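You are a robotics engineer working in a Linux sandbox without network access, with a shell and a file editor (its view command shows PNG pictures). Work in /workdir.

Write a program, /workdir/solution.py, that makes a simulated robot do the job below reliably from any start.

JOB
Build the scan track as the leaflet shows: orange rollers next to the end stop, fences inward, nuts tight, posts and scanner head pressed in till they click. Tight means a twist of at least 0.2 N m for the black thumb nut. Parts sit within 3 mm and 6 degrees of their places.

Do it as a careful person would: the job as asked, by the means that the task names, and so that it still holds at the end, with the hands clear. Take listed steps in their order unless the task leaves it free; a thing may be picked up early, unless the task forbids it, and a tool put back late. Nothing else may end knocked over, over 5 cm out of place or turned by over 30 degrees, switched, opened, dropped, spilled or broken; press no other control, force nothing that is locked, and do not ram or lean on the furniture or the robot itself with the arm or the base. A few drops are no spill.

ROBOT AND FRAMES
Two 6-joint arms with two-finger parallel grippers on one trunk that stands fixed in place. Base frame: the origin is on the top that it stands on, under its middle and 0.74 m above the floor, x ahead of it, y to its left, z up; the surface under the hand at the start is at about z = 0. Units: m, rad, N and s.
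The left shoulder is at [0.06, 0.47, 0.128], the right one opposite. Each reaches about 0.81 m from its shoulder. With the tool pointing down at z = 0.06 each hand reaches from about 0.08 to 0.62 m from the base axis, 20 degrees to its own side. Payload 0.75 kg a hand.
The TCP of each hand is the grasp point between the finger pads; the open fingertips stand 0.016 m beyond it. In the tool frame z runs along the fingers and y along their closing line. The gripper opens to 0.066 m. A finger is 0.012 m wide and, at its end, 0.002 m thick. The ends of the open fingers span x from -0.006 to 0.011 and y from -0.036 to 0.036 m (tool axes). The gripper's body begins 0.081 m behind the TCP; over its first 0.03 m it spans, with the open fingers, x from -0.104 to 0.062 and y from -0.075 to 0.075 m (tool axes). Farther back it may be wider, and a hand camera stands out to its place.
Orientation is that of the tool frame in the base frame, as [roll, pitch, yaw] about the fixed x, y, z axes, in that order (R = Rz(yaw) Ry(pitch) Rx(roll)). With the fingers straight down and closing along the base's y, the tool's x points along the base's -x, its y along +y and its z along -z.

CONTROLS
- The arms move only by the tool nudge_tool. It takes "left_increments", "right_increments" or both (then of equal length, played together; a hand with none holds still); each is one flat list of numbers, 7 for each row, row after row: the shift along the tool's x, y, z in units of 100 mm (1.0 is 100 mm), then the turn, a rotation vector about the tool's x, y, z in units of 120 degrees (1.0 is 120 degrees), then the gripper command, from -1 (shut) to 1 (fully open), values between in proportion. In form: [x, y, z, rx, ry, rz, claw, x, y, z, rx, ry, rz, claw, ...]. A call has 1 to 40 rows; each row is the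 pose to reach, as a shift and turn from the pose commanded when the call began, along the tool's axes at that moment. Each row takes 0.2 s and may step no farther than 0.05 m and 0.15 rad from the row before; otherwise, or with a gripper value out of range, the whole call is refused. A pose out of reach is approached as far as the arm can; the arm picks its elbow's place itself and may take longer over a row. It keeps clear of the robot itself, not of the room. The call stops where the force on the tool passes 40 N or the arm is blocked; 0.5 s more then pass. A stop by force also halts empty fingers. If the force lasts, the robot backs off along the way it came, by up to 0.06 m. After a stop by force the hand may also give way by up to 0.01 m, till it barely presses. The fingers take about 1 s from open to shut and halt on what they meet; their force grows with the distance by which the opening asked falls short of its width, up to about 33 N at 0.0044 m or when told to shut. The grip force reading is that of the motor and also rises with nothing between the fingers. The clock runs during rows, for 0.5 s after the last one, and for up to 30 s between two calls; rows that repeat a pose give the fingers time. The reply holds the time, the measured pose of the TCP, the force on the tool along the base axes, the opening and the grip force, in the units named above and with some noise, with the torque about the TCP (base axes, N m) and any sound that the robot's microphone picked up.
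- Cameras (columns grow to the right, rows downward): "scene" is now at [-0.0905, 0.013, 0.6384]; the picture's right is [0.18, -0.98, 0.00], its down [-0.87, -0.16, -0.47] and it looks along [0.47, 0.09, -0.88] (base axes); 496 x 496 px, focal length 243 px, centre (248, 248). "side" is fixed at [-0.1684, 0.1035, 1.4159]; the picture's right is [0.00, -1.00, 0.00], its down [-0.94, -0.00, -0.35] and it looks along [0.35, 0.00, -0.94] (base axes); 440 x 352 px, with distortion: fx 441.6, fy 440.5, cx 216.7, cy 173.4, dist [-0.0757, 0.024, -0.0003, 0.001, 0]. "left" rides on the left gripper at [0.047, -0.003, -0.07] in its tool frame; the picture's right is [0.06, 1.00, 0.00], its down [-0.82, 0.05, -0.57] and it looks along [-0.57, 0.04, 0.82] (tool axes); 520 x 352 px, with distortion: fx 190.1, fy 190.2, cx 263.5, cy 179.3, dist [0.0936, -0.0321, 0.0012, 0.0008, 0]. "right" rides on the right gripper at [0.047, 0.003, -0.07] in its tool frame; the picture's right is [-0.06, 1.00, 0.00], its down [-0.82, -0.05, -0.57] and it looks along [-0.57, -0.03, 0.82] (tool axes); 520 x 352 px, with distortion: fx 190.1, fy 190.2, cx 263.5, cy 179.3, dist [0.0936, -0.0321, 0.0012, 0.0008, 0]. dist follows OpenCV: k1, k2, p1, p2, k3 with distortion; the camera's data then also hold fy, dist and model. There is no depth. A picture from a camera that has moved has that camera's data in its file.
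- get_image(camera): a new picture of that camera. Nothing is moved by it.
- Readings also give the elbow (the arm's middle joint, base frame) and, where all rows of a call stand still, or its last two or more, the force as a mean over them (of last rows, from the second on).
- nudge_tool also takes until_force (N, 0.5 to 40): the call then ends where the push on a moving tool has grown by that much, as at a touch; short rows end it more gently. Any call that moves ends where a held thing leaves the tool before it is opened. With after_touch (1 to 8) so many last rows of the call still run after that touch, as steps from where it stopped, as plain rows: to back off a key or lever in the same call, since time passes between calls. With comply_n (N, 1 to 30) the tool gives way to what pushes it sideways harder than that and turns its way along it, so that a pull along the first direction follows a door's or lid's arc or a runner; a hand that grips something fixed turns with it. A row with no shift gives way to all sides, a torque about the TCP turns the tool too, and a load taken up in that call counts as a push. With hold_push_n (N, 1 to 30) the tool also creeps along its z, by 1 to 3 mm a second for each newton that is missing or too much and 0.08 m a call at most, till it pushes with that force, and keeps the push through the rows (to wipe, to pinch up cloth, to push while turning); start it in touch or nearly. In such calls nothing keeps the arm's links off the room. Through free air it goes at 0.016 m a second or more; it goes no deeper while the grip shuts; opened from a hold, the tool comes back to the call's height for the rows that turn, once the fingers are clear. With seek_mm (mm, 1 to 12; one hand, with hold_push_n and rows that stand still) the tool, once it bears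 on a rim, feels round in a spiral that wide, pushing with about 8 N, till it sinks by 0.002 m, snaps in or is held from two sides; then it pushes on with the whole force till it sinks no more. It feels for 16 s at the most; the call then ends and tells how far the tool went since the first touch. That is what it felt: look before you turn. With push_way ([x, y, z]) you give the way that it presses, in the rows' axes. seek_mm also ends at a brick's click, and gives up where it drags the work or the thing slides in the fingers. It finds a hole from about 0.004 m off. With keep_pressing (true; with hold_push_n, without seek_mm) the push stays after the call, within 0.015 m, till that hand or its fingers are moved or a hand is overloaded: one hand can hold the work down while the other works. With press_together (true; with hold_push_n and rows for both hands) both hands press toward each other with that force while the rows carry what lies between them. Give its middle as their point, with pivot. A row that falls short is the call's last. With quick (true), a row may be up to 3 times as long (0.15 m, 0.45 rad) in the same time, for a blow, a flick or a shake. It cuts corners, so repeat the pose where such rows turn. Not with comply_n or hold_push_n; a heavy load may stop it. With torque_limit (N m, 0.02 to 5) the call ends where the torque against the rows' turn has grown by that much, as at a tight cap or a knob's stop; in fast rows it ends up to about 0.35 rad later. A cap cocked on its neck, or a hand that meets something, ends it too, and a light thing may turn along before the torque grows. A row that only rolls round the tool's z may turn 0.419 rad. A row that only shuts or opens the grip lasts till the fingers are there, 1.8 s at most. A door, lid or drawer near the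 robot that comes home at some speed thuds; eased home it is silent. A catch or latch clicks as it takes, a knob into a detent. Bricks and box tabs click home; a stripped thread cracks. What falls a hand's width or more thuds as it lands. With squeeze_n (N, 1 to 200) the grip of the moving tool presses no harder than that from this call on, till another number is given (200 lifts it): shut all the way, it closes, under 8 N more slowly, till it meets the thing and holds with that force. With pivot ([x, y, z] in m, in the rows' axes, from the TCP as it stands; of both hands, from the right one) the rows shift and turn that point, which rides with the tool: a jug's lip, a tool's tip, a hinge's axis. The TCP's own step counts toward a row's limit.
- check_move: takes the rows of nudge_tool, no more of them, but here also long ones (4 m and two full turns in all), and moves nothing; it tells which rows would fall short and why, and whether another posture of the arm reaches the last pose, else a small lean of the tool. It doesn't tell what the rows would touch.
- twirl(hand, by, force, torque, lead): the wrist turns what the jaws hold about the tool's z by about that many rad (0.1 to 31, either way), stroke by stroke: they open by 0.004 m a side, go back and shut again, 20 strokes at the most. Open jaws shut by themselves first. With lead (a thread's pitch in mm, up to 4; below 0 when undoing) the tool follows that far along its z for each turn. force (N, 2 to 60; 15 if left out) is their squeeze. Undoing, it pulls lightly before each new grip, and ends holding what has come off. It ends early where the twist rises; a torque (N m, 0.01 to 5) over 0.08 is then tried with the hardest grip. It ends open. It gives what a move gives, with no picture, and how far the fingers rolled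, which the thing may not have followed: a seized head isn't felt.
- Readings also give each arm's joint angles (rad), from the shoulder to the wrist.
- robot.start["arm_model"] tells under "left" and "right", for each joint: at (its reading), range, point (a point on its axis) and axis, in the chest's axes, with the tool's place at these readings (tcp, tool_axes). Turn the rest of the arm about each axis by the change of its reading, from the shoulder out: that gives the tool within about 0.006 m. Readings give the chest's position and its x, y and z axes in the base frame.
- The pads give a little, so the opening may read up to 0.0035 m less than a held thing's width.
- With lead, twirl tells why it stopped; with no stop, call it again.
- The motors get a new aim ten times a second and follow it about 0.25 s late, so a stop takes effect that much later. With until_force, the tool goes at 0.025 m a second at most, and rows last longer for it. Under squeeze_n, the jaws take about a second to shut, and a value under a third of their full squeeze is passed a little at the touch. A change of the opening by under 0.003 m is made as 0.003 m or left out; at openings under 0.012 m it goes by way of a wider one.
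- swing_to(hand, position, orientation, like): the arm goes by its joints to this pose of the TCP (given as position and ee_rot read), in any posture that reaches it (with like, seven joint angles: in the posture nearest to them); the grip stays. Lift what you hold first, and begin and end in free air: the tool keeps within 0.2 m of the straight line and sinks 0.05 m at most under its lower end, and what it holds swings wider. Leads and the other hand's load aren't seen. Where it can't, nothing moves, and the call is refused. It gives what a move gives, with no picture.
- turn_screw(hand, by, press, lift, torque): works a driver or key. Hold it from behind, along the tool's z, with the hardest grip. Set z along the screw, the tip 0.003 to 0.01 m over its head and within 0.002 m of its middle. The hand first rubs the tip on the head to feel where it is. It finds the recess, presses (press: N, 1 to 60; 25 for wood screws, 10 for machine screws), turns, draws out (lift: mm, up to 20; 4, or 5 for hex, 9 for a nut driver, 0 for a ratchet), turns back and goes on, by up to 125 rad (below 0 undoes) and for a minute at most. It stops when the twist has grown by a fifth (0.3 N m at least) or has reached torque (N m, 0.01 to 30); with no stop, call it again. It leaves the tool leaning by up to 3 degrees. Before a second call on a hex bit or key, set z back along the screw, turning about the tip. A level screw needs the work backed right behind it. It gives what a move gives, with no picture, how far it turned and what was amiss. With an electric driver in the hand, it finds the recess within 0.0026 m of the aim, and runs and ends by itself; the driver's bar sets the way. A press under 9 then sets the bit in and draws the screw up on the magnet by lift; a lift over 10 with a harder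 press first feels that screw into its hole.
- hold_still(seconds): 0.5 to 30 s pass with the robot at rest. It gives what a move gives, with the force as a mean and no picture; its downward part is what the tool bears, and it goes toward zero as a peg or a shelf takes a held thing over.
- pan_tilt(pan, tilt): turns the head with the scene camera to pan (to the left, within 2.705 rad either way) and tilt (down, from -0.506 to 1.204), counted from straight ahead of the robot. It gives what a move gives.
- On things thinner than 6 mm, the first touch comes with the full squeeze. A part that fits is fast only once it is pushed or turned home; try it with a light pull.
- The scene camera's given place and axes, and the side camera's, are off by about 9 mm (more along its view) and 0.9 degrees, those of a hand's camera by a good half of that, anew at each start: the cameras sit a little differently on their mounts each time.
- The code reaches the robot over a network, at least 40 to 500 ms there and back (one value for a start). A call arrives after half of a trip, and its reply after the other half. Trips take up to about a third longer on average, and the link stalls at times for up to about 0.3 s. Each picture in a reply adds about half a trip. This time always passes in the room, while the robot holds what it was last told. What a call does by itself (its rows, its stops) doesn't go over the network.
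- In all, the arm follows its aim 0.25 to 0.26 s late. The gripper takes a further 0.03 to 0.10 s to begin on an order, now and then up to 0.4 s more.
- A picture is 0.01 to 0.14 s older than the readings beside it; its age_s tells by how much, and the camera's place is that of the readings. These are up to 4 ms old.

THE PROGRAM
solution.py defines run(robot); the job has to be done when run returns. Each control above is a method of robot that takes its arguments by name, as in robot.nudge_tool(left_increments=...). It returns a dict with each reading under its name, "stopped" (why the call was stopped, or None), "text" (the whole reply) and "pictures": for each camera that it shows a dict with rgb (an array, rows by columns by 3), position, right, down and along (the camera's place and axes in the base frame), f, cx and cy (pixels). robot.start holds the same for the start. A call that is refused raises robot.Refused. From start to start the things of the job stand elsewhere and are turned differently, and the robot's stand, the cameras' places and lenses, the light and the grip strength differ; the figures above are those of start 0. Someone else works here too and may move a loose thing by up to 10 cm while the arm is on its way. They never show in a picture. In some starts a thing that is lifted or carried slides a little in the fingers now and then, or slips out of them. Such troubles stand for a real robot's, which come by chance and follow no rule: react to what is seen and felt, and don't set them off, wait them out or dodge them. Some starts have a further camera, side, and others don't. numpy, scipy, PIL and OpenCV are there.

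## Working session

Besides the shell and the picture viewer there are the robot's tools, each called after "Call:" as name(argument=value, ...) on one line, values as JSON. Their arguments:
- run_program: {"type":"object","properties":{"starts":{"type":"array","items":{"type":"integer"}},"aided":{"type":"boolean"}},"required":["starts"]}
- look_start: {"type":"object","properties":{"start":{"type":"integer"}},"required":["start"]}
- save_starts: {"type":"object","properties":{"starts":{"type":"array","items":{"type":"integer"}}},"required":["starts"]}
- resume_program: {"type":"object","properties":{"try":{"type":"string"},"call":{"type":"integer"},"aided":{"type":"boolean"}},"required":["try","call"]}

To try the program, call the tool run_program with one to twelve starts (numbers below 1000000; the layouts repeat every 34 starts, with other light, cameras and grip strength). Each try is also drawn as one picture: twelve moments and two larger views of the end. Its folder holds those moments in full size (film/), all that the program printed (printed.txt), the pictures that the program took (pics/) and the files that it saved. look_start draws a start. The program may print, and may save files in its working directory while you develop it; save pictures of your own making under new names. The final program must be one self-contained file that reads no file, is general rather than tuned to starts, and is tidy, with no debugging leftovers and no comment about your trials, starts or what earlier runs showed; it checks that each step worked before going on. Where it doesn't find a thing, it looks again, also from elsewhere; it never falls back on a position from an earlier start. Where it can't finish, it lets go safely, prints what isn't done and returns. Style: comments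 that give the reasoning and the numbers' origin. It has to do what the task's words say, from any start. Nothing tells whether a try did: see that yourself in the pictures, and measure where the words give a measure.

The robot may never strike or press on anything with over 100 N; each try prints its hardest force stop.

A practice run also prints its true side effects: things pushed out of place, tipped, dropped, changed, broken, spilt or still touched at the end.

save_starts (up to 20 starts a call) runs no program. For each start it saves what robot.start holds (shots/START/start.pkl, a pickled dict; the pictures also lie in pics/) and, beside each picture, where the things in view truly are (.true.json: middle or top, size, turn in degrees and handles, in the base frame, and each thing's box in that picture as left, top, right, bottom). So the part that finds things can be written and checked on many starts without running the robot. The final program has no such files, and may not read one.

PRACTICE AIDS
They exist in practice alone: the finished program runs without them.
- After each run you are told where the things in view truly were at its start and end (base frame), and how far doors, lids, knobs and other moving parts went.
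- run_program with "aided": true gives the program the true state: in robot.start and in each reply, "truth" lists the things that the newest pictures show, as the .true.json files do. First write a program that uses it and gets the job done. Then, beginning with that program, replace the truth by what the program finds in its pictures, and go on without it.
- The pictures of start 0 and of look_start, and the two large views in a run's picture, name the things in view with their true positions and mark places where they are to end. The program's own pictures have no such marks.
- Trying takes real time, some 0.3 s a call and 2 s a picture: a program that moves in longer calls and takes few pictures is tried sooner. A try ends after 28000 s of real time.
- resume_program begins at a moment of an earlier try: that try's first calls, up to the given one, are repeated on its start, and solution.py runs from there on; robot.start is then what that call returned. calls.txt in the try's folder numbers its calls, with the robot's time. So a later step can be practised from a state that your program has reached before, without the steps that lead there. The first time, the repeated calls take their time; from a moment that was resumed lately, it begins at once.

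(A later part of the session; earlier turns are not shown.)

```bash
cd /workdir && wc -l src/*.py && cat src/00_geometry.py src/10_arm.py
```

```text
    99 src/00_geometry.py
   226 src/10_arm.py
   353 src/20_vision.py
   282 src/30_kit.py
   228 src/40_bench.py
   158 src/45_plan.py
   174 src/50_survey.py
   384 src/60_job.py
   130 src/90_dev.py
  2034 total
"""Builds the scan track in the leaflet's order.

The arms' readings are some degrees off, while the parts have about a millimetre of play. So both
arms are first calibrated on pictures of the track frame. Each part is then found by its colour,
measured by fitting its edges in a close picture, measured again in the fingers, lowered into its
seat in small felt steps, and checked in one more picture.

Lengths are in mm and angles in rad; a pose is a 4x4 matrix, or a stack of them.
"""
import copy
import itertools
import re

import cv2
import numpy as np
from scipy.optimize import least_squares
from scipy.spatial import ConvexHull
from scipy.spatial.transform import Rotation

X, Y, Z = 0, 1, 2
DEG = np.pi / 180
UP = np.array([0.0, 0.0, 1.0])


class Trouble(Exception):
    """A step that did not work out."""


# ---------------------------------------------------------------------------------- geometry

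def turn(axis, angle):
    angle = np.asarray(angle, float)
    pose = np.tile(np.eye(4), angle.shape + (1, 1))
    i, j = (axis + 1) % 3, (axis + 2) % 3
    pose[..., i, i] = pose[..., j, j] = np.cos(angle)
    pose[..., j, i] = np.sin(angle)
    pose[..., i, j] = -np.sin(angle)
    return pose


def shift(x=0.0, y=0.0, z=0.0):
    x, y, z = np.broadcast_arrays(x, y, z)
    pose = np.tile(np.eye(4), x.shape + (1, 1))
    pose[..., :3, 3] = np.stack([x, y, z], -1)
    return pose


def invert(pose):
    return np.linalg.inv(pose)


def apply(pose, points):
    return points @ np.swapaxes(pose[..., :3, :3], -1, -2) + pose[..., None, :3, 3]


def from_step(step):
    """The pose of a step: a shift and a rotation vector, six numbers."""
    step = np.asarray(step, float)
    pose = shift(step[..., 0], step[..., 1], step[..., 2])
    pose[..., :3, :3] = Rotation.from_rotvec(step[..., 3:]).as_matrix()
    return pose


def step_between(start, end):
    """The step from one pose to another, along the axes of the first."""
    pose = invert(start) @ end
    return np.concatenate([pose[..., :3, 3], Rotation.from_matrix(pose[..., :3, :3]).as_rotvec()], -1)


def norm(vectors):
    return np.linalg.norm(vectors, axis=-1)


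def apart(first, second):
    return norm(first[..., :3, 3] - second[..., :3, 3])


def raised(pose, height):
    return shift(z=height) @ pose


def doubt(pose, side, height, yaw, tilt):
    """Covariance of a step from the pose, given deviations about the room's axes (mm, degrees)."""
    axes = np.kron(np.eye(2), pose[:3, :3].T)
    return axes @ np.diag(np.square([side, side, height, tilt * DEG, tilt * DEG, yaw * DEG])) @ axes.T


def lattice(*axes):
    return np.array(list(itertools.product(*axes)), float)


def spread(low, high, pitch):
    """Evenly spaced values from low to high, no more than about a pitch apart."""
    count = int(round((high - low) / pitch)) + 1
    return np.linspace(low, high, count) if count > 1 else np.array([(low + high) / 2])


# The tool with its fingers down, closing along y; the hand's camera is on the tool's +x side.
DOWN = turn(Y, np.pi)


# -------------------------------------------------------------------------------------- arms

# The chain of the arm model in the start readings: each joint's offset from the last, and its axis.
CHAIN = (((0, 0, 0), Z), ((0, 0, 0), Y), ((59.55, 0, 300), Y), ((0, 0, 300), Z), ((0, 0, 0), Y), ((0, 0, 0), Z))
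WRIST_TO_TCP = 199.7
UPPER_ARM, FOREARM = np.hypot(59.55, 300), 300.0
STRAIGHT_ELBOW = np.arctan2(59.55, 300)
# Inside the joints' ranges, and off the two singular postures (straight elbow, straight wrist).
LOWEST_JOINTS = np.array([-2.2, -1.2, STRAIGHT_ELBOW + 0.24, -1.7, 0.3, -2.9])
HIGHEST_JOINTS = np.array([2.2, 1.17, 2.75, 1.7, 2.14, 2.9])
OPEN = 66.0
STIFFNESS = np.array([43, 265, 227, 10, 90, 10])       # N m/rad: each joint's torque against its lag, as measured
# How far an arm differs from its model, as deviations: joint zeros, the foot's shift and tilt,
# and the camera's seat. They follow from the errors that the robot's description states.
ARM_DOUBT = np.array([3 * DEG] * 6 + [5.0] * 3 + [0.5 * DEG] * 2 + [5.0] * 3 + [0.4 * DEG] * 3)


def link_poses(foot, joints):
    """The pose after each joint, and last that of the tool."""
    poses = [foot]
    for index, (offset, axis) in enumerate(CHAIN):
        poses.append(poses[-1] @ shift(*offset) @ turn(axis, joints[..., index]))
    return poses[1:] + [poses[-1] @ shift(z=WRIST_TO_TCP)]


def solve_joints(foot, tool):
    """The joints for a tool pose, elbow up. Out of reach, the elbow comes out straight."""
    axes = np.tensordot(invert(foot)[:3], tool, (1, -2))       # the tool's axes and place, seen from the foot
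    wrist = axes[..., 3] - WRIST_TO_TCP * axes[..., 2]
    waist, out, up = np.arctan2(wrist[1], wrist[0]), np.hypot(wrist[0], wrist[1]), wrist[2]
    bend = np.arccos(np.clip((out ** 2 + up ** 2 - UPPER_ARM ** 2 - FOREARM ** 2) / (2 * UPPER_ARM * FOREARM), -1, 1))
    lean = np.arctan2(out, up) - np.arctan2(FOREARM * np.sin(bend), UPPER_ARM + FOREARM * np.cos(bend))
    # Undo the waist's turn and the forearm's slope; what is left is the wrist's.
    cos, sin = np.cos(waist)[..., None], np.sin(waist)[..., None]
    ahead, y = cos * axes[0] + sin * axes[1], cos * axes[1] - sin * axes[0]
    cos, sin = np.cos(lean + bend)[..., None], np.sin(lean + bend)[..., None]
    x, z = cos * ahead - sin * axes[2], sin * ahead + cos * axes[2]
    return np.stack([waist, lean - STRAIGHT_ELBOW, bend + STRAIGHT_ELBOW, np.arctan2(y[..., 2], x[..., 2]),
                     np.arccos(np.clip(z[..., 2], -1, 1)), np.arctan2(z[..., 1], -z[..., 0])], -1)


def camera_pose(data):
    left, _, right = np.linalg.svd(np.array([data["right"], data["down"], data["along"]]).T)
    pose = shift(*(1000 * np.array(data["position"])))
    pose[:3, :3] = left @ right
    return pose


class Arm:
    """One arm. "Joints" are always as the motors read them; "tool" and "camera" are true poses."""

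    def __init__(self, robot, hand):
        self.robot, self.hand = robot, hand
        self.side = 1 if hand == "left" else -1
        chest = np.array(robot.start["chest position"])
        self.foot = shift(*(1000 * (chest + robot.start["arm_model"][hand]["point"][1])))
        self.error = np.zeros(len(ARM_DOUBT))
        self.clicks = 0                     # how many were heard while this arm moved
        self.read(robot.start)
        self.mount = invert(self.read_pose) @ camera_pose(robot.start["pictures"][hand])
        self.aim = self.joints.copy()       # the commanded joints, from which rows are counted
        self.aim_known, self.stopped = False, None
        self.opening = OPEN                 # the commanded opening
        # How far the aim must lead each joint to move it backward or forward, against friction
        # and sag. These are first guesses from the stated sag; every fine move refines them.
        self.lead = np.array([[-0.3, -1.3, -1.1, -0.3, -0.2, -0.3], [0.3, -0.2, -0.1, 0.3, 0.2, 0.3]]) * DEG
        # Waist turned outward and hand high: clear of the work, the other arm and the head's view.
        self.parking = np.array([0.3 * self.side, -0.2, 1.75, 0.0, 1.6, 0.0])

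    def read(self, reply):
        self.reply = reply
        self.clicks += len(re.findall("heard:.*(snap|click)", reply.get("text", "")))
        self.read_pose = shift(*(1000 * np.array(reply[self.hand + "_position"])))
        self.read_pose[:3, :3] = Rotation.from_euler("xyz", reply[self.hand + "_ee_rot"]).as_matrix()
        self.joints = solve_joints(self.foot, self.read_pose)
        self.gap = 1000 * reply[self.hand + "_finger_gap"]
        self.force = np.array(reply.get(self.hand + "_mean force", reply[self.hand + "_contact_force"]))
        self.twist = -np.dot(reply[self.hand + "_torque"], self.read_pose[:3, Z])       # N m against a forward roll

    def true_foot(self, error):
        return self.foot @ from_step(np.r_[error[6:11], 0])

    def links(self, joints, error=None):
        error = self.error if error is None else error
        return link_poses(self.true_foot(error), joints + error[:6])

    def tool(self, joints=None):
        return self.links(self.joints if joints is None else joints)[-1]

    @property
    def pose(self):
        return self.tool()

    def camera(self, joints=None, error=None):
        error = self.error if error is None else error
        return self.links(self.joints if joints is None else joints, error)[-1] @ self.mount @ from_step(error[11:])

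    def solve(self, tool):
        """The joints that put the tool at a pose, and whether they are allowed."""
        true = solve_joints(self.true_foot(self.error), tool)
        joints = true - self.error[:6]
        allowed = ((joints >= LOWEST_JOINTS) & (joints <= HIGHEST_JOINTS)).all(-1)
        return joints, allowed & (true[..., 2] > STRAIGHT_ELBOW + 0.1)

    def solve_leaning(self, tool):
        """The joints for the TCP's place, with the tool leant toward the shoulder as far as need be."""
        way = tool[:3, 3] - self.foot[:3, 3]
        pivot = shift(*tool[:3, 3]) @ turn(Z, np.arctan2(way[1], way[0]))
        joints, allowed = self.solve(pivot @ turn(Y, -np.arange(60) * DEG) @ invert(pivot) @ tool)
        return joints[allowed.argmax()] if allowed.any() else None

    def jacobian(self):
        poses = self.links(self.joints)
        axes = np.array([pose[:3, axis] for pose, (_, axis) in zip(poses, CHAIN)])
        levers = poses[-1][:3, 3] - np.array([pose[:3, 3] for pose in poses[:-1]])
        return np.hstack([np.cross(axes, levers), axes]).T

    def play(self, aims, rest=1, pace=1.0, **options):
        """Command the joints through these aims and rest there for some rows; False if it was stopped."""
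        rows = []
        for start, end in zip([self.aim] + list(aims), aims):
            for count in itertools.count(1):
                joints = np.linspace(start, end, count + 1)
                tools = link_poses(self.foot, joints)[-1]
                steps = step_between(tools[:-1], tools[1:])
                # A row may step 50 mm and 0.15 rad.
                if norm(steps[:, :3]).max() < 47 * pace and norm(steps[:, 3:]).max() < 0.145 * pace:
                    break
            rows.extend(joints[1:])
        rows.extend([rows[-1]] * rest)
        for first in range(0, len(rows), 40):
            joints = np.array([self.aim] + rows[first:first + 40])
            tools = link_poses(self.foot, joints)[-1]
            steps = step_between(tools[0], tools[1:]) / np.repeat([100, 120 * DEG], 3)
            increments = np.c_[steps, np.full(len(steps), 2 * self.opening / OPEN - 1)]
            if not self.nudge(increments, joints[-1], **options):
                return False
        return True

    def nudge(self, rows, aim, **options):
        try:
            self.read(self.robot.nudge_tool(**{self.hand + "_increments": rows.ravel().tolist()}, **options))
        except self.robot.Refused as refusal:
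            raise Trouble(f"a move of the {self.hand} arm was refused: {refusal}") from None
        self.aim = aim
        self.stopped = self.reply["stopped"] or ("out of reach" if "out of reach" in self.reply["text"] else None)
        if self.stopped:
            self.aim, self.aim_known = self.joints.copy(), False     # the command now lies about where the tool is
        return not self.stopped

    def roll(self, wrist, step=0.41, **options):
        """Turn only the last joint, to this angle; False if it was stopped. Such a row may turn 0.419 rad."""
        angle = wrist - self.aim[5]
        rows = np.zeros((min(int(abs(angle) / step) + 2, 40), 7))
        rows[:, 5] = np.minimum(np.arange(1, len(rows) + 1) / (len(rows) - 1), 1) * angle / (120 * DEG)
        rows[:, 6] = 2 * self.opening / OPEN - 1
        return self.nudge(rows, np.r_[self.aim[:5], wrist], **options)

    def press(self, newtons):
        """Bear down harder by this much. Each joint winds up by its share, so that the force is upright."""
        return self.play([self.aim - newtons * self.jacobian()[Z] / 1000 / STIFFNESS], rest=2)

    def relax(self):
        self.play([self.joints + self.lead.mean(0)])

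    def fix_aim(self):
        """In free air, make the commanded pose known again: only swing_to takes an absolute one."""
        if not self.aim_known:
            aim = np.clip(self.joints + self.lead.mean(0), LOWEST_JOINTS, HIGHEST_JOINTS)
            tool = link_poses(self.foot, aim)[-1]
            like = np.insert(aim * [-self.side, 1, 1, -self.side, 1, -self.side], 2, 0)
            try:
                self.read(self.robot.swing_to(
                    hand=self.hand, position=(tool[:3, 3] / 1000).tolist(),
                    orientation=Rotation.from_matrix(tool[:3, :3]).as_euler("xyz").tolist(), like=like.tolist()))
            except self.robot.Refused:
                return
            self.aim, self.aim_known = aim, not self.reply["stopped"]

    def sweep(self, path, pace):
        """A coarse move through free air."""
        # Each corner is given twice, or the arm would cut it.
        if not self.play(np.repeat(path, 2, 0) + self.lead.mean(0), 0, pace):
            raise Trouble(f"the {self.hand} arm was stopped on its way: {self.stopped}")

    def glide(self, tool, learn=True, rest=1, **options):
        """A fine, straight move. The aim leads each joint by its friction; False if it was stopped."""
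        start = self.tool()
        way = step_between(start, tool)
        count = int(max(norm(way[:3]) / 12, norm(way[3:]) / 0.05)) + 1
        path, _ = self.solve(start @ from_step(np.linspace(0, 1, count + 1)[1:, None] * way))
        if np.abs(path[-1] - self.joints).max() > 1.0 or apart(self.tool(path[-1]), tool) > 3:
            raise Trouble(f"the {self.hand} arm cannot reach on in a straight line")
        travel = path[-1] - self.joints
        forward, each = (travel > 0).astype(int), np.arange(6)
        moving = np.abs(travel) > 0.06 * DEG      # less than this the motors do not resolve
        lead = np.where(moving, self.lead[forward, each], np.clip(self.aim - self.joints, *self.lead))
        if not self.play(list(path + lead), rest, **options):
            return False
        if learn:
            short = np.clip(np.where(moving, path[-1] - self.joints, 0), -DEG, DEG)
            self.lead[forward, each] += 0.7 * short
            self.lead[1 - forward, each] += 0.3 * short
            self.lead.sort(0)
        return True

    def settle(self, tool, point=(0, 0, 0), within=0.8, tries=4):
        """Glide to a pose until a point that rides on the tool is over its place; gives the miss."""
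        point = np.array([point], float)
        for _ in range(tries):
            if not self.glide(tool):
                raise Trouble(f"the {self.hand} hand met something: {self.stopped}")
            miss = (apply(self.tool(), point) - apply(tool, point))[0]
            if norm(miss[:2]) < within and abs(miss[2]) < 2 * within:
                break
        return miss

    def set_fingers(self, opening):
        self.opening = float(np.clip(opening, 0, OPEN))
        return self.play([self.aim])

    def grips(self, width):
        """Whether the fingers are shut on something of this width. The pads give by up to 3.5 mm."""
        return self.opening == 0 and -4.5 < self.gap - width < 4
```

```bash
cd /workdir && cat src/20_vision.py
```

```text
# ------------------------------------------------------------------------------------ vision

# Hue (degrees), its tolerance, and the least and most saturation of each colour, in the plane of
# log(red / green) and log(blue / green) with the grey table as zero. Measured on the parts.
HUES = {"blue": (152, 25, 0.25, 2.0), "orange": (-52, 14, 0.75, 3.0), "red": (-5, 20, 0.5, 3.0),
        "yellow": (-81, 12, 0.7, 4.0), "wood": (-53, 22, 0.2, 0.75), "green": (-138, 30, 0.3, 3.0)}
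BLUR = 1.0
UNDECIDED = 0.3         # the score of what a picture does not show; a clear edge scores about 0.6, none 0.1


def ramp(values, low, high):
    return np.clip((values - low) / (high - low), 0, 1)


class Picture:
    """A picture with its camera's true pose, the table's grey in it, and a mask of what the robot hides."""

    def __init__(self, data, pose, grey=None):
        self.rgb = np.asarray(data["rgb"])[..., :3]
        self.size = np.array(self.rgb.shape[1::-1])
        self.pose, self.grey = pose, grey
        self.focus = np.array([data["f"], data.get("fy", data["f"])])
        self.centre = np.array([data["cx"], data["cy"]])
        self.lens = np.array(data.get("dist", np.zeros(5)), float)
        self.hidden = np.zeros(self.rgb.shape[:2], bool)
        # The square root evens out the grain, so that edges on dark parts count as well.
        self.smooth = cv2.GaussianBlur(np.sqrt(255 * self.rgb.astype(np.float32)), (0, 0), 0.7)
        self.maps = {}

    def pixels(self, local):
        """Where points given in the camera's frame show (OpenCV's lens model)."""
        depth = np.maximum(local[..., 2], 1.0)
        x, y = local[..., 0] / depth, local[..., 1] / depth
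        square = np.minimum(x * x + y * y, 3.0)
        k1, k2, p1, p2 = self.lens[:4]
        gain = 1 + k1 * square + k2 * square * square
        return np.stack([x * gain + 2 * p1 * x * y + p2 * (square + 2 * x * x),
                         y * gain + 2 * p2 * x * y + p1 * (square + 2 * y * y)], -1) * self.focus + self.centre

    def project(self, pose, points):
        return self.pixels(apply(invert(self.pose) @ pose, points))

    def on_level(self, pixels, height):
        """The points at a height that show at these pixels."""
        rays = np.c_[(pixels - self.centre) / self.focus, np.ones(len(pixels))] * 100
        for _ in range(8):
            rays[:, :2] += (pixels - self.pixels(rays)) / self.focus * 90
        rays = rays @ self.pose[:3, :3].T
        return self.pose[:3, 3] + rays * ((height - self.pose[2, 3]) / np.minimum(rays[:, 2], -1e-6))[:, None]

    def index(self, pixels):
        """Rows and columns of pixels, and which of them are in view."""
        whole = np.rint(np.clip(pixels, -9, 9999)).astype(np.int32)
        seen = ((whole > 2) & (whole < self.size - 3)).all(-1)
        whole[~seen] = 0
        return whole[..., 1], whole[..., 0], seen & ~self.hidden[whole[..., 1], whole[..., 0]]

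    def hide(self, pose, solids, margin):
        """Mask the convex hull of each set of points."""
        mask = np.zeros(self.hidden.shape, np.uint8)
        for points in solids:
            outline = np.clip(self.project(pose, points), -3000, 3000).astype(np.int32)
            cv2.fillConvexPoly(mask, cv2.convexHull(outline), 1)
        self.hidden |= cv2.dilate(mask, cv2.getStructuringElement(cv2.MORPH_ELLIPSE, (2 * margin + 1,) * 2)) > 0

    def table_grey(self):
        """The table's colour: it is the commonest bright, unsaturated one in front of the robot."""
        rows, columns, seen = self.index(self.project(np.eye(4), lattice(range(50, 550, 10), range(-400, 400, 10), [0])))
        if seen.sum() < 200:
            rows, columns, seen = *np.nonzero(~self.hidden), slice(None)
        colours = self.rgb[rows[seen], columns[seen]] + 4.0
        colours = colours[np.ptp(np.log(colours), axis=1) < 0.45]
        return np.median(colours[colours.sum(1) >= np.median(colours.sum(1))], 0)

    def colour(self, name):
        """How well each pixel has a colour, from 0 to 1."""
        if name not in self.maps:
            logs = np.log((cv2.GaussianBlur(self.rgb.astype(np.float32), (0, 0), 0.5) + 4) / self.grey)
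            red, blue, light = logs[..., 0] - logs[..., 1], logs[..., 2] - logs[..., 1], logs.mean(2)
            saturation = np.hypot(red, blue)
            plain = ramp(saturation, 0.3, 0.18)
            if name in HUES:
                hue, tolerance, least, most = HUES[name]
                off = np.abs((np.arctan2(blue, red) / DEG - hue + 180) % 360 - 180)
                match = (ramp(off, 1.4 * tolerance, 0.7 * tolerance) * ramp(saturation, 0.7 * least, 1.2 * least)
                         * ramp(saturation, 1.2 * most, 0.8 * most))
            else:
                # Light varies over the table, so brightness is taken against the neighbourhood's.
                around = cv2.medianBlur(np.clip(128 + 60 * light, 0, 255).astype(np.uint8), 41)
                light = light - np.maximum((around - 128.0) / 60, -0.35)
                rough = cv2.blur(norm(np.stack(np.gradient(cv2.GaussianBlur(light, (0, 0), 0.8)), -1)), (3, 3))
                match = plain * {"black": ramp(light, -0.45, -0.8), "white": ramp(light, -0.05, 0.2),
                                 "steel": ramp(rough, 0.015, 0.05) * ramp(light, -1.2, -0.8),
                                 "table": ramp(light, -0.5, -0.35) * ramp(rough, 0.06, 0.04)}[name]
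            self.maps[name] = match.astype(np.float32)
        return self.maps[name]

    def edge_map(self, reach):
        """For eight directions, how clearly an edge across that direction runs within some pixels."""
        if reach not in self.maps:
            across = cv2.Sobel(self.smooth, cv2.CV_32F, 1, 0) / 8
            down = cv2.Sobel(self.smooth, cv2.CV_32F, 0, 1) / 8
            xx, xy, yy = (across * across).sum(2), (across * down).sum(2), (down * down).sum(2)
            strength, direction = (xx + yy) / (xx + yy + 36), 0.5 * np.arctan2(2 * xy, xx - yy)
            disc = cv2.getStructuringElement(cv2.MORPH_ELLIPSE, (2 * reach - 1,) * 2)
            self.maps[reach] = np.array([
                cv2.GaussianBlur(cv2.dilate(strength * np.cos(direction - np.float32(k * np.pi / 8)) ** 8, disc),
                                 (0, 0), 0.7 * reach) for k in range(8)])
        return self.maps[reach]

    def edges_along(self, pixels, normals, reach):
        """Offsets and clarity of the four strongest edges on a short line through each pixel."""
        offsets = np.arange(-reach - 1, reach + 1.01, 0.5)
        profile = 0
        for beside in (-1, 0, 1):
            line = (pixels + beside * normals[:, ::-1] * [-1, 1])[:, None] + offsets[:, None] * normals[:, None]
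            profile += cv2.remap(self.smooth, line.astype(np.float32), None, cv2.INTER_LINEAR,
                                 borderMode=cv2.BORDER_REPLICATE) / 3
        rise = profile[:, 2:] - profile[:, :-2]
        slope = norm(rise)
        before, here, after = slope[:, :-2], slope[:, 1:-1], slope[:, 2:]
        peaks = np.where((here > before) & (here >= after) & (here > 2), here / (here + 8), 0)
        places = offsets[2:-2] + 0.25 * (before - after) / np.minimum(before - 2 * here + after, -1e-6)
        # Blur spreads light, not its root, so the steepest place lies a little to the dark side of the edge.
        places += BLUR * (rise[:, 1:-1] ** 3 / (profile[:, 2:-2] + 20)).sum(2) / (here ** 2 + 1)
        best = np.argsort(-peaks, 1)[:, :4]
        return np.take_along_axis(places, best, 1), np.take_along_axis(peaks, best, 1)


class Shape:
    """A rigid thing: edges to look for, convex solids that hide edges, and rounded boxes to keep clear of."""

    def __init__(self):
        self.lines, self.rings, self.rods, self.solids, self.blocks = [], [], [], [], []

    def line(self, *corners):
        corners = np.array(corners, float)
        self.lines += list(zip(corners[:-1], corners[1:]))

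    def ring(self, centre, radius, axis=Z):
        self.rings.append((np.array(centre, float), radius, axis))

    def solid(self, corners):
        self.solids.append(np.unique(np.round(ConvexHull(corners).equations, 5), axis=0))

    def block(self, low, high, radius=0.0):
        low, high = np.minimum(low, high), np.maximum(low, high)
        self.blocks.append(((low + high) / 2, np.maximum((high - low) / 2 - radius, 0), radius))

    def box(self, low, high, radius=0.0):
        """Rounded edges show only in the outline, as rods do."""
        corners = lattice(*zip(np.add(low, radius), np.subtract(high, radius)))
        edges = [(a, b) for a, b in itertools.combinations(corners, 2) if (a != b).sum() == 1]
        if radius:
            self.rods += [(a, radius, norm(b - a), (b - a) / norm(b - a)) for a, b in edges]
            ways = np.delete(lattice(*[(-1, 0, 1)] * 3), 13, 0)
            corners = (corners[:, None] + radius * ways / norm(ways)[:, None]).reshape(-1, 3)
        else:
            self.lines += edges
        self.solid(corners)
        self.block(low, high, radius)

    def rod(self, start, radius, length, axis=Z, rims=(0, 1)):
        start, (along, u, v) = np.array(start, float), np.roll(np.eye(3), -axis, 0)
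        self.rods.append((start, radius, length, along))
        for end in rims:
            self.ring(start + end * length * along, radius, axis)
        rim = start + radius * 0.99 * np.array([np.cos(a) * u + np.sin(a) * v for a in np.arange(16) * np.pi / 8])
        self.solid(np.r_[rim, rim + length * along])
        self.block(start - radius * (u + v), start + radius * (u + v) + length * along, min(radius, length / 2))

    def edge_points(self, eye, pitch):
        """Points on the edges and on the rods' outlines as seen from the eye, with their directions."""
        lines, points, directions = list(self.lines), [], []
        for start, radius, length, along in self.rods:
            toward = eye - start - along * (along @ (eye - start))
            near = min(radius / max(norm(toward), 1e-6), 0.999)
            toward /= max(norm(toward), 1e-6)
            for side in (1, -1):
                foot = start + radius * (near * toward + side * np.sqrt(1 - near ** 2) * np.cross(along, toward))
                lines.append((foot, foot + length * along))
        for start, end in lines:
            count = max(1, int(norm(end - start) / pitch))
            points.append(np.linspace(start, end, count + 2)[1:-1])
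            directions.append(np.tile((end - start) / norm(end - start), (count, 1)))
        for centre, radius, axis in self.rings:
            _, u, v = np.roll(np.eye(3), -axis, 0)
            angles = np.linspace(0, 2 * np.pi, max(8, int(8 * radius / pitch)), endpoint=False)[:, None]
            points.append(centre + radius * (np.cos(angles) * u + np.sin(angles) * v))
            directions.append(np.cos(angles) * v - np.sin(angles) * u)
        return np.concatenate(points), np.concatenate(directions)

    def hides(self, eye, points):
        hidden = np.zeros(len(points), bool)
        for planes in self.solids:
            closing = (points - eye) @ planes[:, :3].T + 1e-9
            crossing = -(planes[:, :3] @ eye + planes[:, 3] + 0.2) / closing
            hidden |= np.where(closing < 0, crossing, 0).max(1) < np.minimum(np.where(closing > 0, crossing, 1).min(1), 1)
        return hidden


class Outline:
    """The edge points of a shape that a picture should show, given the other things that may hide them."""

    def __init__(self, picture, shape, pose, others=()):
        eye = (invert(pose) @ picture.pose)[:3, 3]
        pitch = max(1.2, 2.5 * norm(eye) / picture.focus[0])
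        points, directions = shape.edge_points(eye, pitch)
        local = apply(invert(picture.pose) @ pose, points)
        pixels = picture.pixels(local)
        tangents = picture.project(pose, points + 0.1 * directions) - pixels
        end_on = norm(tangents) * local[:, 2] < 0.03 * picture.focus[0]
        # Where perspective crowds the points to under 2 px apart, they are thinned out.
        spaced = np.diff(np.floor(np.cumsum(np.minimum(norm(tangents) * 5 * pitch, 1))), prepend=0) > 0
        keep = np.flatnonzero(picture.index(pixels)[2] & (local[:, 2] > 20) & ~end_on & spaced)
        keep = keep[~shape.hides(eye, points[keep])]
        for other, place in others:
            keep = keep[~other.hides((invert(place) @ picture.pose)[:3, 3], apply(invert(place) @ pose, points[keep]))]
        self.points, self.pixels = points[keep], pixels[keep]
        self.normals = tangents[keep, ::-1] * [-1, 1] / norm(tangents[keep])[:, None]
        # A long part's few end points tell as much about its place as all its long edges do. So each
        # point has a share in each of the shape's axes, by how squarely it lies across that axis.
        # Two points' worth is held back, for an axis that the picture shows nothing of.
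        across = (self.slopes(picture, pose) * local[keep, 2:] / picture.focus[0]) ** 2
        self.shares = across / (across.sum(0) + 2)

    def slopes(self, picture, pose):
        """How far each point moves across its edge (px) for a millimetre along each of the shape's axes."""
        moved = picture.project(pose, self.points + 0.01 * np.eye(3)[:, None]) - picture.project(pose, self.points)
        return (moved * self.normals).sum(2).T / 0.01


class Fit:
    """A fitted pose, the information that its edge points gave, and how clearly they bear out each of its axes."""

    def __init__(self, pose, support=np.zeros(3), information=np.zeros((6, 6)), points=0):
        self.pose, self.support, self.information, self.points = pose, support, information, points
        self.score = support[:Z].min()      # a height is known from what a thing rests on, and often hard to see


def fit_edges(picture, shape, pose, prior, covariance, others=()):
    """Pull a shape's edges onto the picture's by robust least squares, held by what was known before."""
    stiffness = np.linalg.inv(covariance)
    for reach, width in ((6, 2.5), (4, 1.4), (3, 0.9)):
        outline = Outline(picture, shape, pose, others)
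        if len(outline.points) < 10:
            return Fit(pose)
        places, clarity = picture.edges_along(outline.pixels, outline.normals, reach)
        each = np.arange(len(places))
        for _ in range(4):
            pixels = picture.project(pose, outline.points)
            misses = ((pixels - outline.pixels) * outline.normals).sum(1)[:, None] - places
            weights = clarity / (1 + (misses / width) ** 2) ** 2
            miss, weight = misses[each, weights.argmax(1)], weights.max(1)
            slopes = outline.slopes(picture, pose)
            slopes = np.c_[slopes, np.cross(outline.points, slopes)]
            # Neighbouring points share their errors, so each counts as good to only 1 px.
            information = slopes.T @ (slopes * weight[:, None])
            pull = slopes.T @ (weight * miss) + stiffness @ step_between(prior, pose)
            pose = pose @ from_step(-np.linalg.solve(information + stiffness, pull))
    return Fit(pose, UNDECIDED + (weight - UNDECIDED) @ outline.shares, information, len(places))


def scatter(covariance, count):
    return np.random.default_rng(count).multivariate_normal(np.zeros(6), covariance, count, method="eigh")


def colour_score(picture, kind, poses, without=None):
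    """How well poses put a thing's coloured points on their colours, and its surroundings off them."""
    total = 0
    for colour, weight, points in kind.patches:
        if colour != without:
            rows, columns, seen = picture.index(picture.project(poses, points))
            total += weight * np.where(seen, picture.colour(colour)[rows, columns], UNDECIDED).mean(-1)
    return total


def measure(picture, kind, prior, covariance, others=(), slides=()):
    """The best pose near a prior one: a random search that narrows down, then edge fits of its winners.

    If only some of its edges fit there, it is also tried shifted by each of the slides.
    """
    outline = Outline(picture, kind.shape, prior, others)
    if len(outline.points) < 10:
        return Fit(prior)
    some = np.searchsorted(np.cumsum(outline.shares.sum(1)), outline.shares.sum() * np.arange(0.5, 200) / 200)
    points = outline.points[some]
    directions = np.rint(np.arctan2(*outline.normals[some].T[::-1]) * 8 / np.pi).astype(int) % 8
    blur = norm(picture.project(prior @ from_step(scatter(covariance, 40)), points) - outline.pixels[some]).mean()
    steps = scatter(covariance, int(np.clip(300 * blur, 400, 8000)))
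    for reach, narrowing in ((4, 0.25), (4, 0.15), (2, 0.08), (1, 0))[(0 if blur > 6 else 2):]:
        poses = prior @ from_step(steps)
        rows, columns, seen = picture.index(picture.project(poses, points))
        score = np.where(seen, picture.edge_map(reach)[directions, rows, columns], 0.2).mean(1)
        score += 0.3 * colour_score(picture, kind, poses, without="steel")      # from near, steel only mirrors
        score -= 0.003 * (steps @ np.linalg.inv(covariance) * steps).sum(1)
        winners = steps[np.argsort(-score)[:30]]
        steps = np.repeat(winners, 25, 0) + narrowing * scatter(covariance, 750)
    starts = [prior] + list(prior @ from_step(winners[[0, 1, 10]]))

    def merit(fit):
        return fit.support.mean() + 0.3 * colour_score(picture, kind, fit.pose, without="steel")

    best = max((fit_edges(picture, kind.shape, pose, prior, covariance, others) for pose in starts), key=merit)
    if len(slides) and best.support.max() > 0.25 and best.support.min() < 0.4:
        slid = best.pose @ shift(*slides.T)
        other = max((fit_edges(picture, kind.shape, pose, pose, covariance, others) for pose in slid), key=merit)
        best = other if merit(other) > merit(best) + 0.08 else best
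    return best


def detect(picture, kind, count, allowed, others=()):
    """Up to count things of a kind that rest on the table where allowed(points) holds, best first."""
    colour, _, anchors = kind.patches[0]
    pixels = np.argwhere((picture.colour(colour) > 0.5) & ~picture.hidden)[:, ::-1].astype(float)
    random, guesses = np.random.default_rng(0), []
    for rest in kind.rests:
        # Each guess puts some point of that colour on some pixel of that colour.
        chosen = apply(rest, anchors)
        seeds = picture.on_level(pixels, chosen[:, 2].mean())
        seeds = seeds[allowed(seeds)]
        if len(seeds):
            draws = int(np.clip(40 * len(seeds), 2000, 30000))
            seeds, chosen = seeds[random.integers(len(seeds), size=draws)], chosen[random.integers(len(chosen), size=draws)]
            guesses.append(shift(seeds[:, 0], seeds[:, 1]) @ turn(Z, random.uniform(-1, 1, draws) * kind.most_turned)
                           @ shift(-chosen[:, 0], -chosen[:, 1]) @ rest)
    if not guesses:
        return []
    guesses = np.concatenate(guesses)
    scores = np.concatenate([colour_score(picture, kind, some) for some in np.array_split(guesses, 10)])
    found = []
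    for _ in range(count + 4):
        if scores.max() < 0.2:
            break
        pose = guesses[scores.argmax()]
        for side, yaw in ((8, 6), (4, 3), (2, 1)):
            near = pose @ from_step(scatter(doubt(pose, side, 0, yaw, 0), 400))
            pose = near[colour_score(picture, kind, near).argmax()]
        scores[kind.overlap(guesses[scores.argmax()], guesses) | kind.overlap(pose, guesses)] = 0
        # Colour alone does not tell a thing's two ends apart.
        ends = [pose, shift(*pose[:3, 3]) @ turn(Z, np.pi) @ shift(*-pose[:3, 3]) @ pose][:1 + kind.has_ends]
        fit = max((measure(picture, kind, end, doubt(end, 5, 2, 2, 0.7), others, kind.slides) for end in ends),
                  key=lambda each: each.support.mean())
        fit.score = fit.support.mean() * max(colour_score(picture, kind, fit.pose), 0)
        if fit.score > kind.least_found and allowed(fit.pose[None, :3, 3])[0]:
            found.append(fit)
    kept = []
    for fit in sorted(found, key=lambda f: -f.score):
        if not any(kind.overlap(fit.pose, other.pose) for other in kept):
            kept.append(fit)
    return kept[:count]
```

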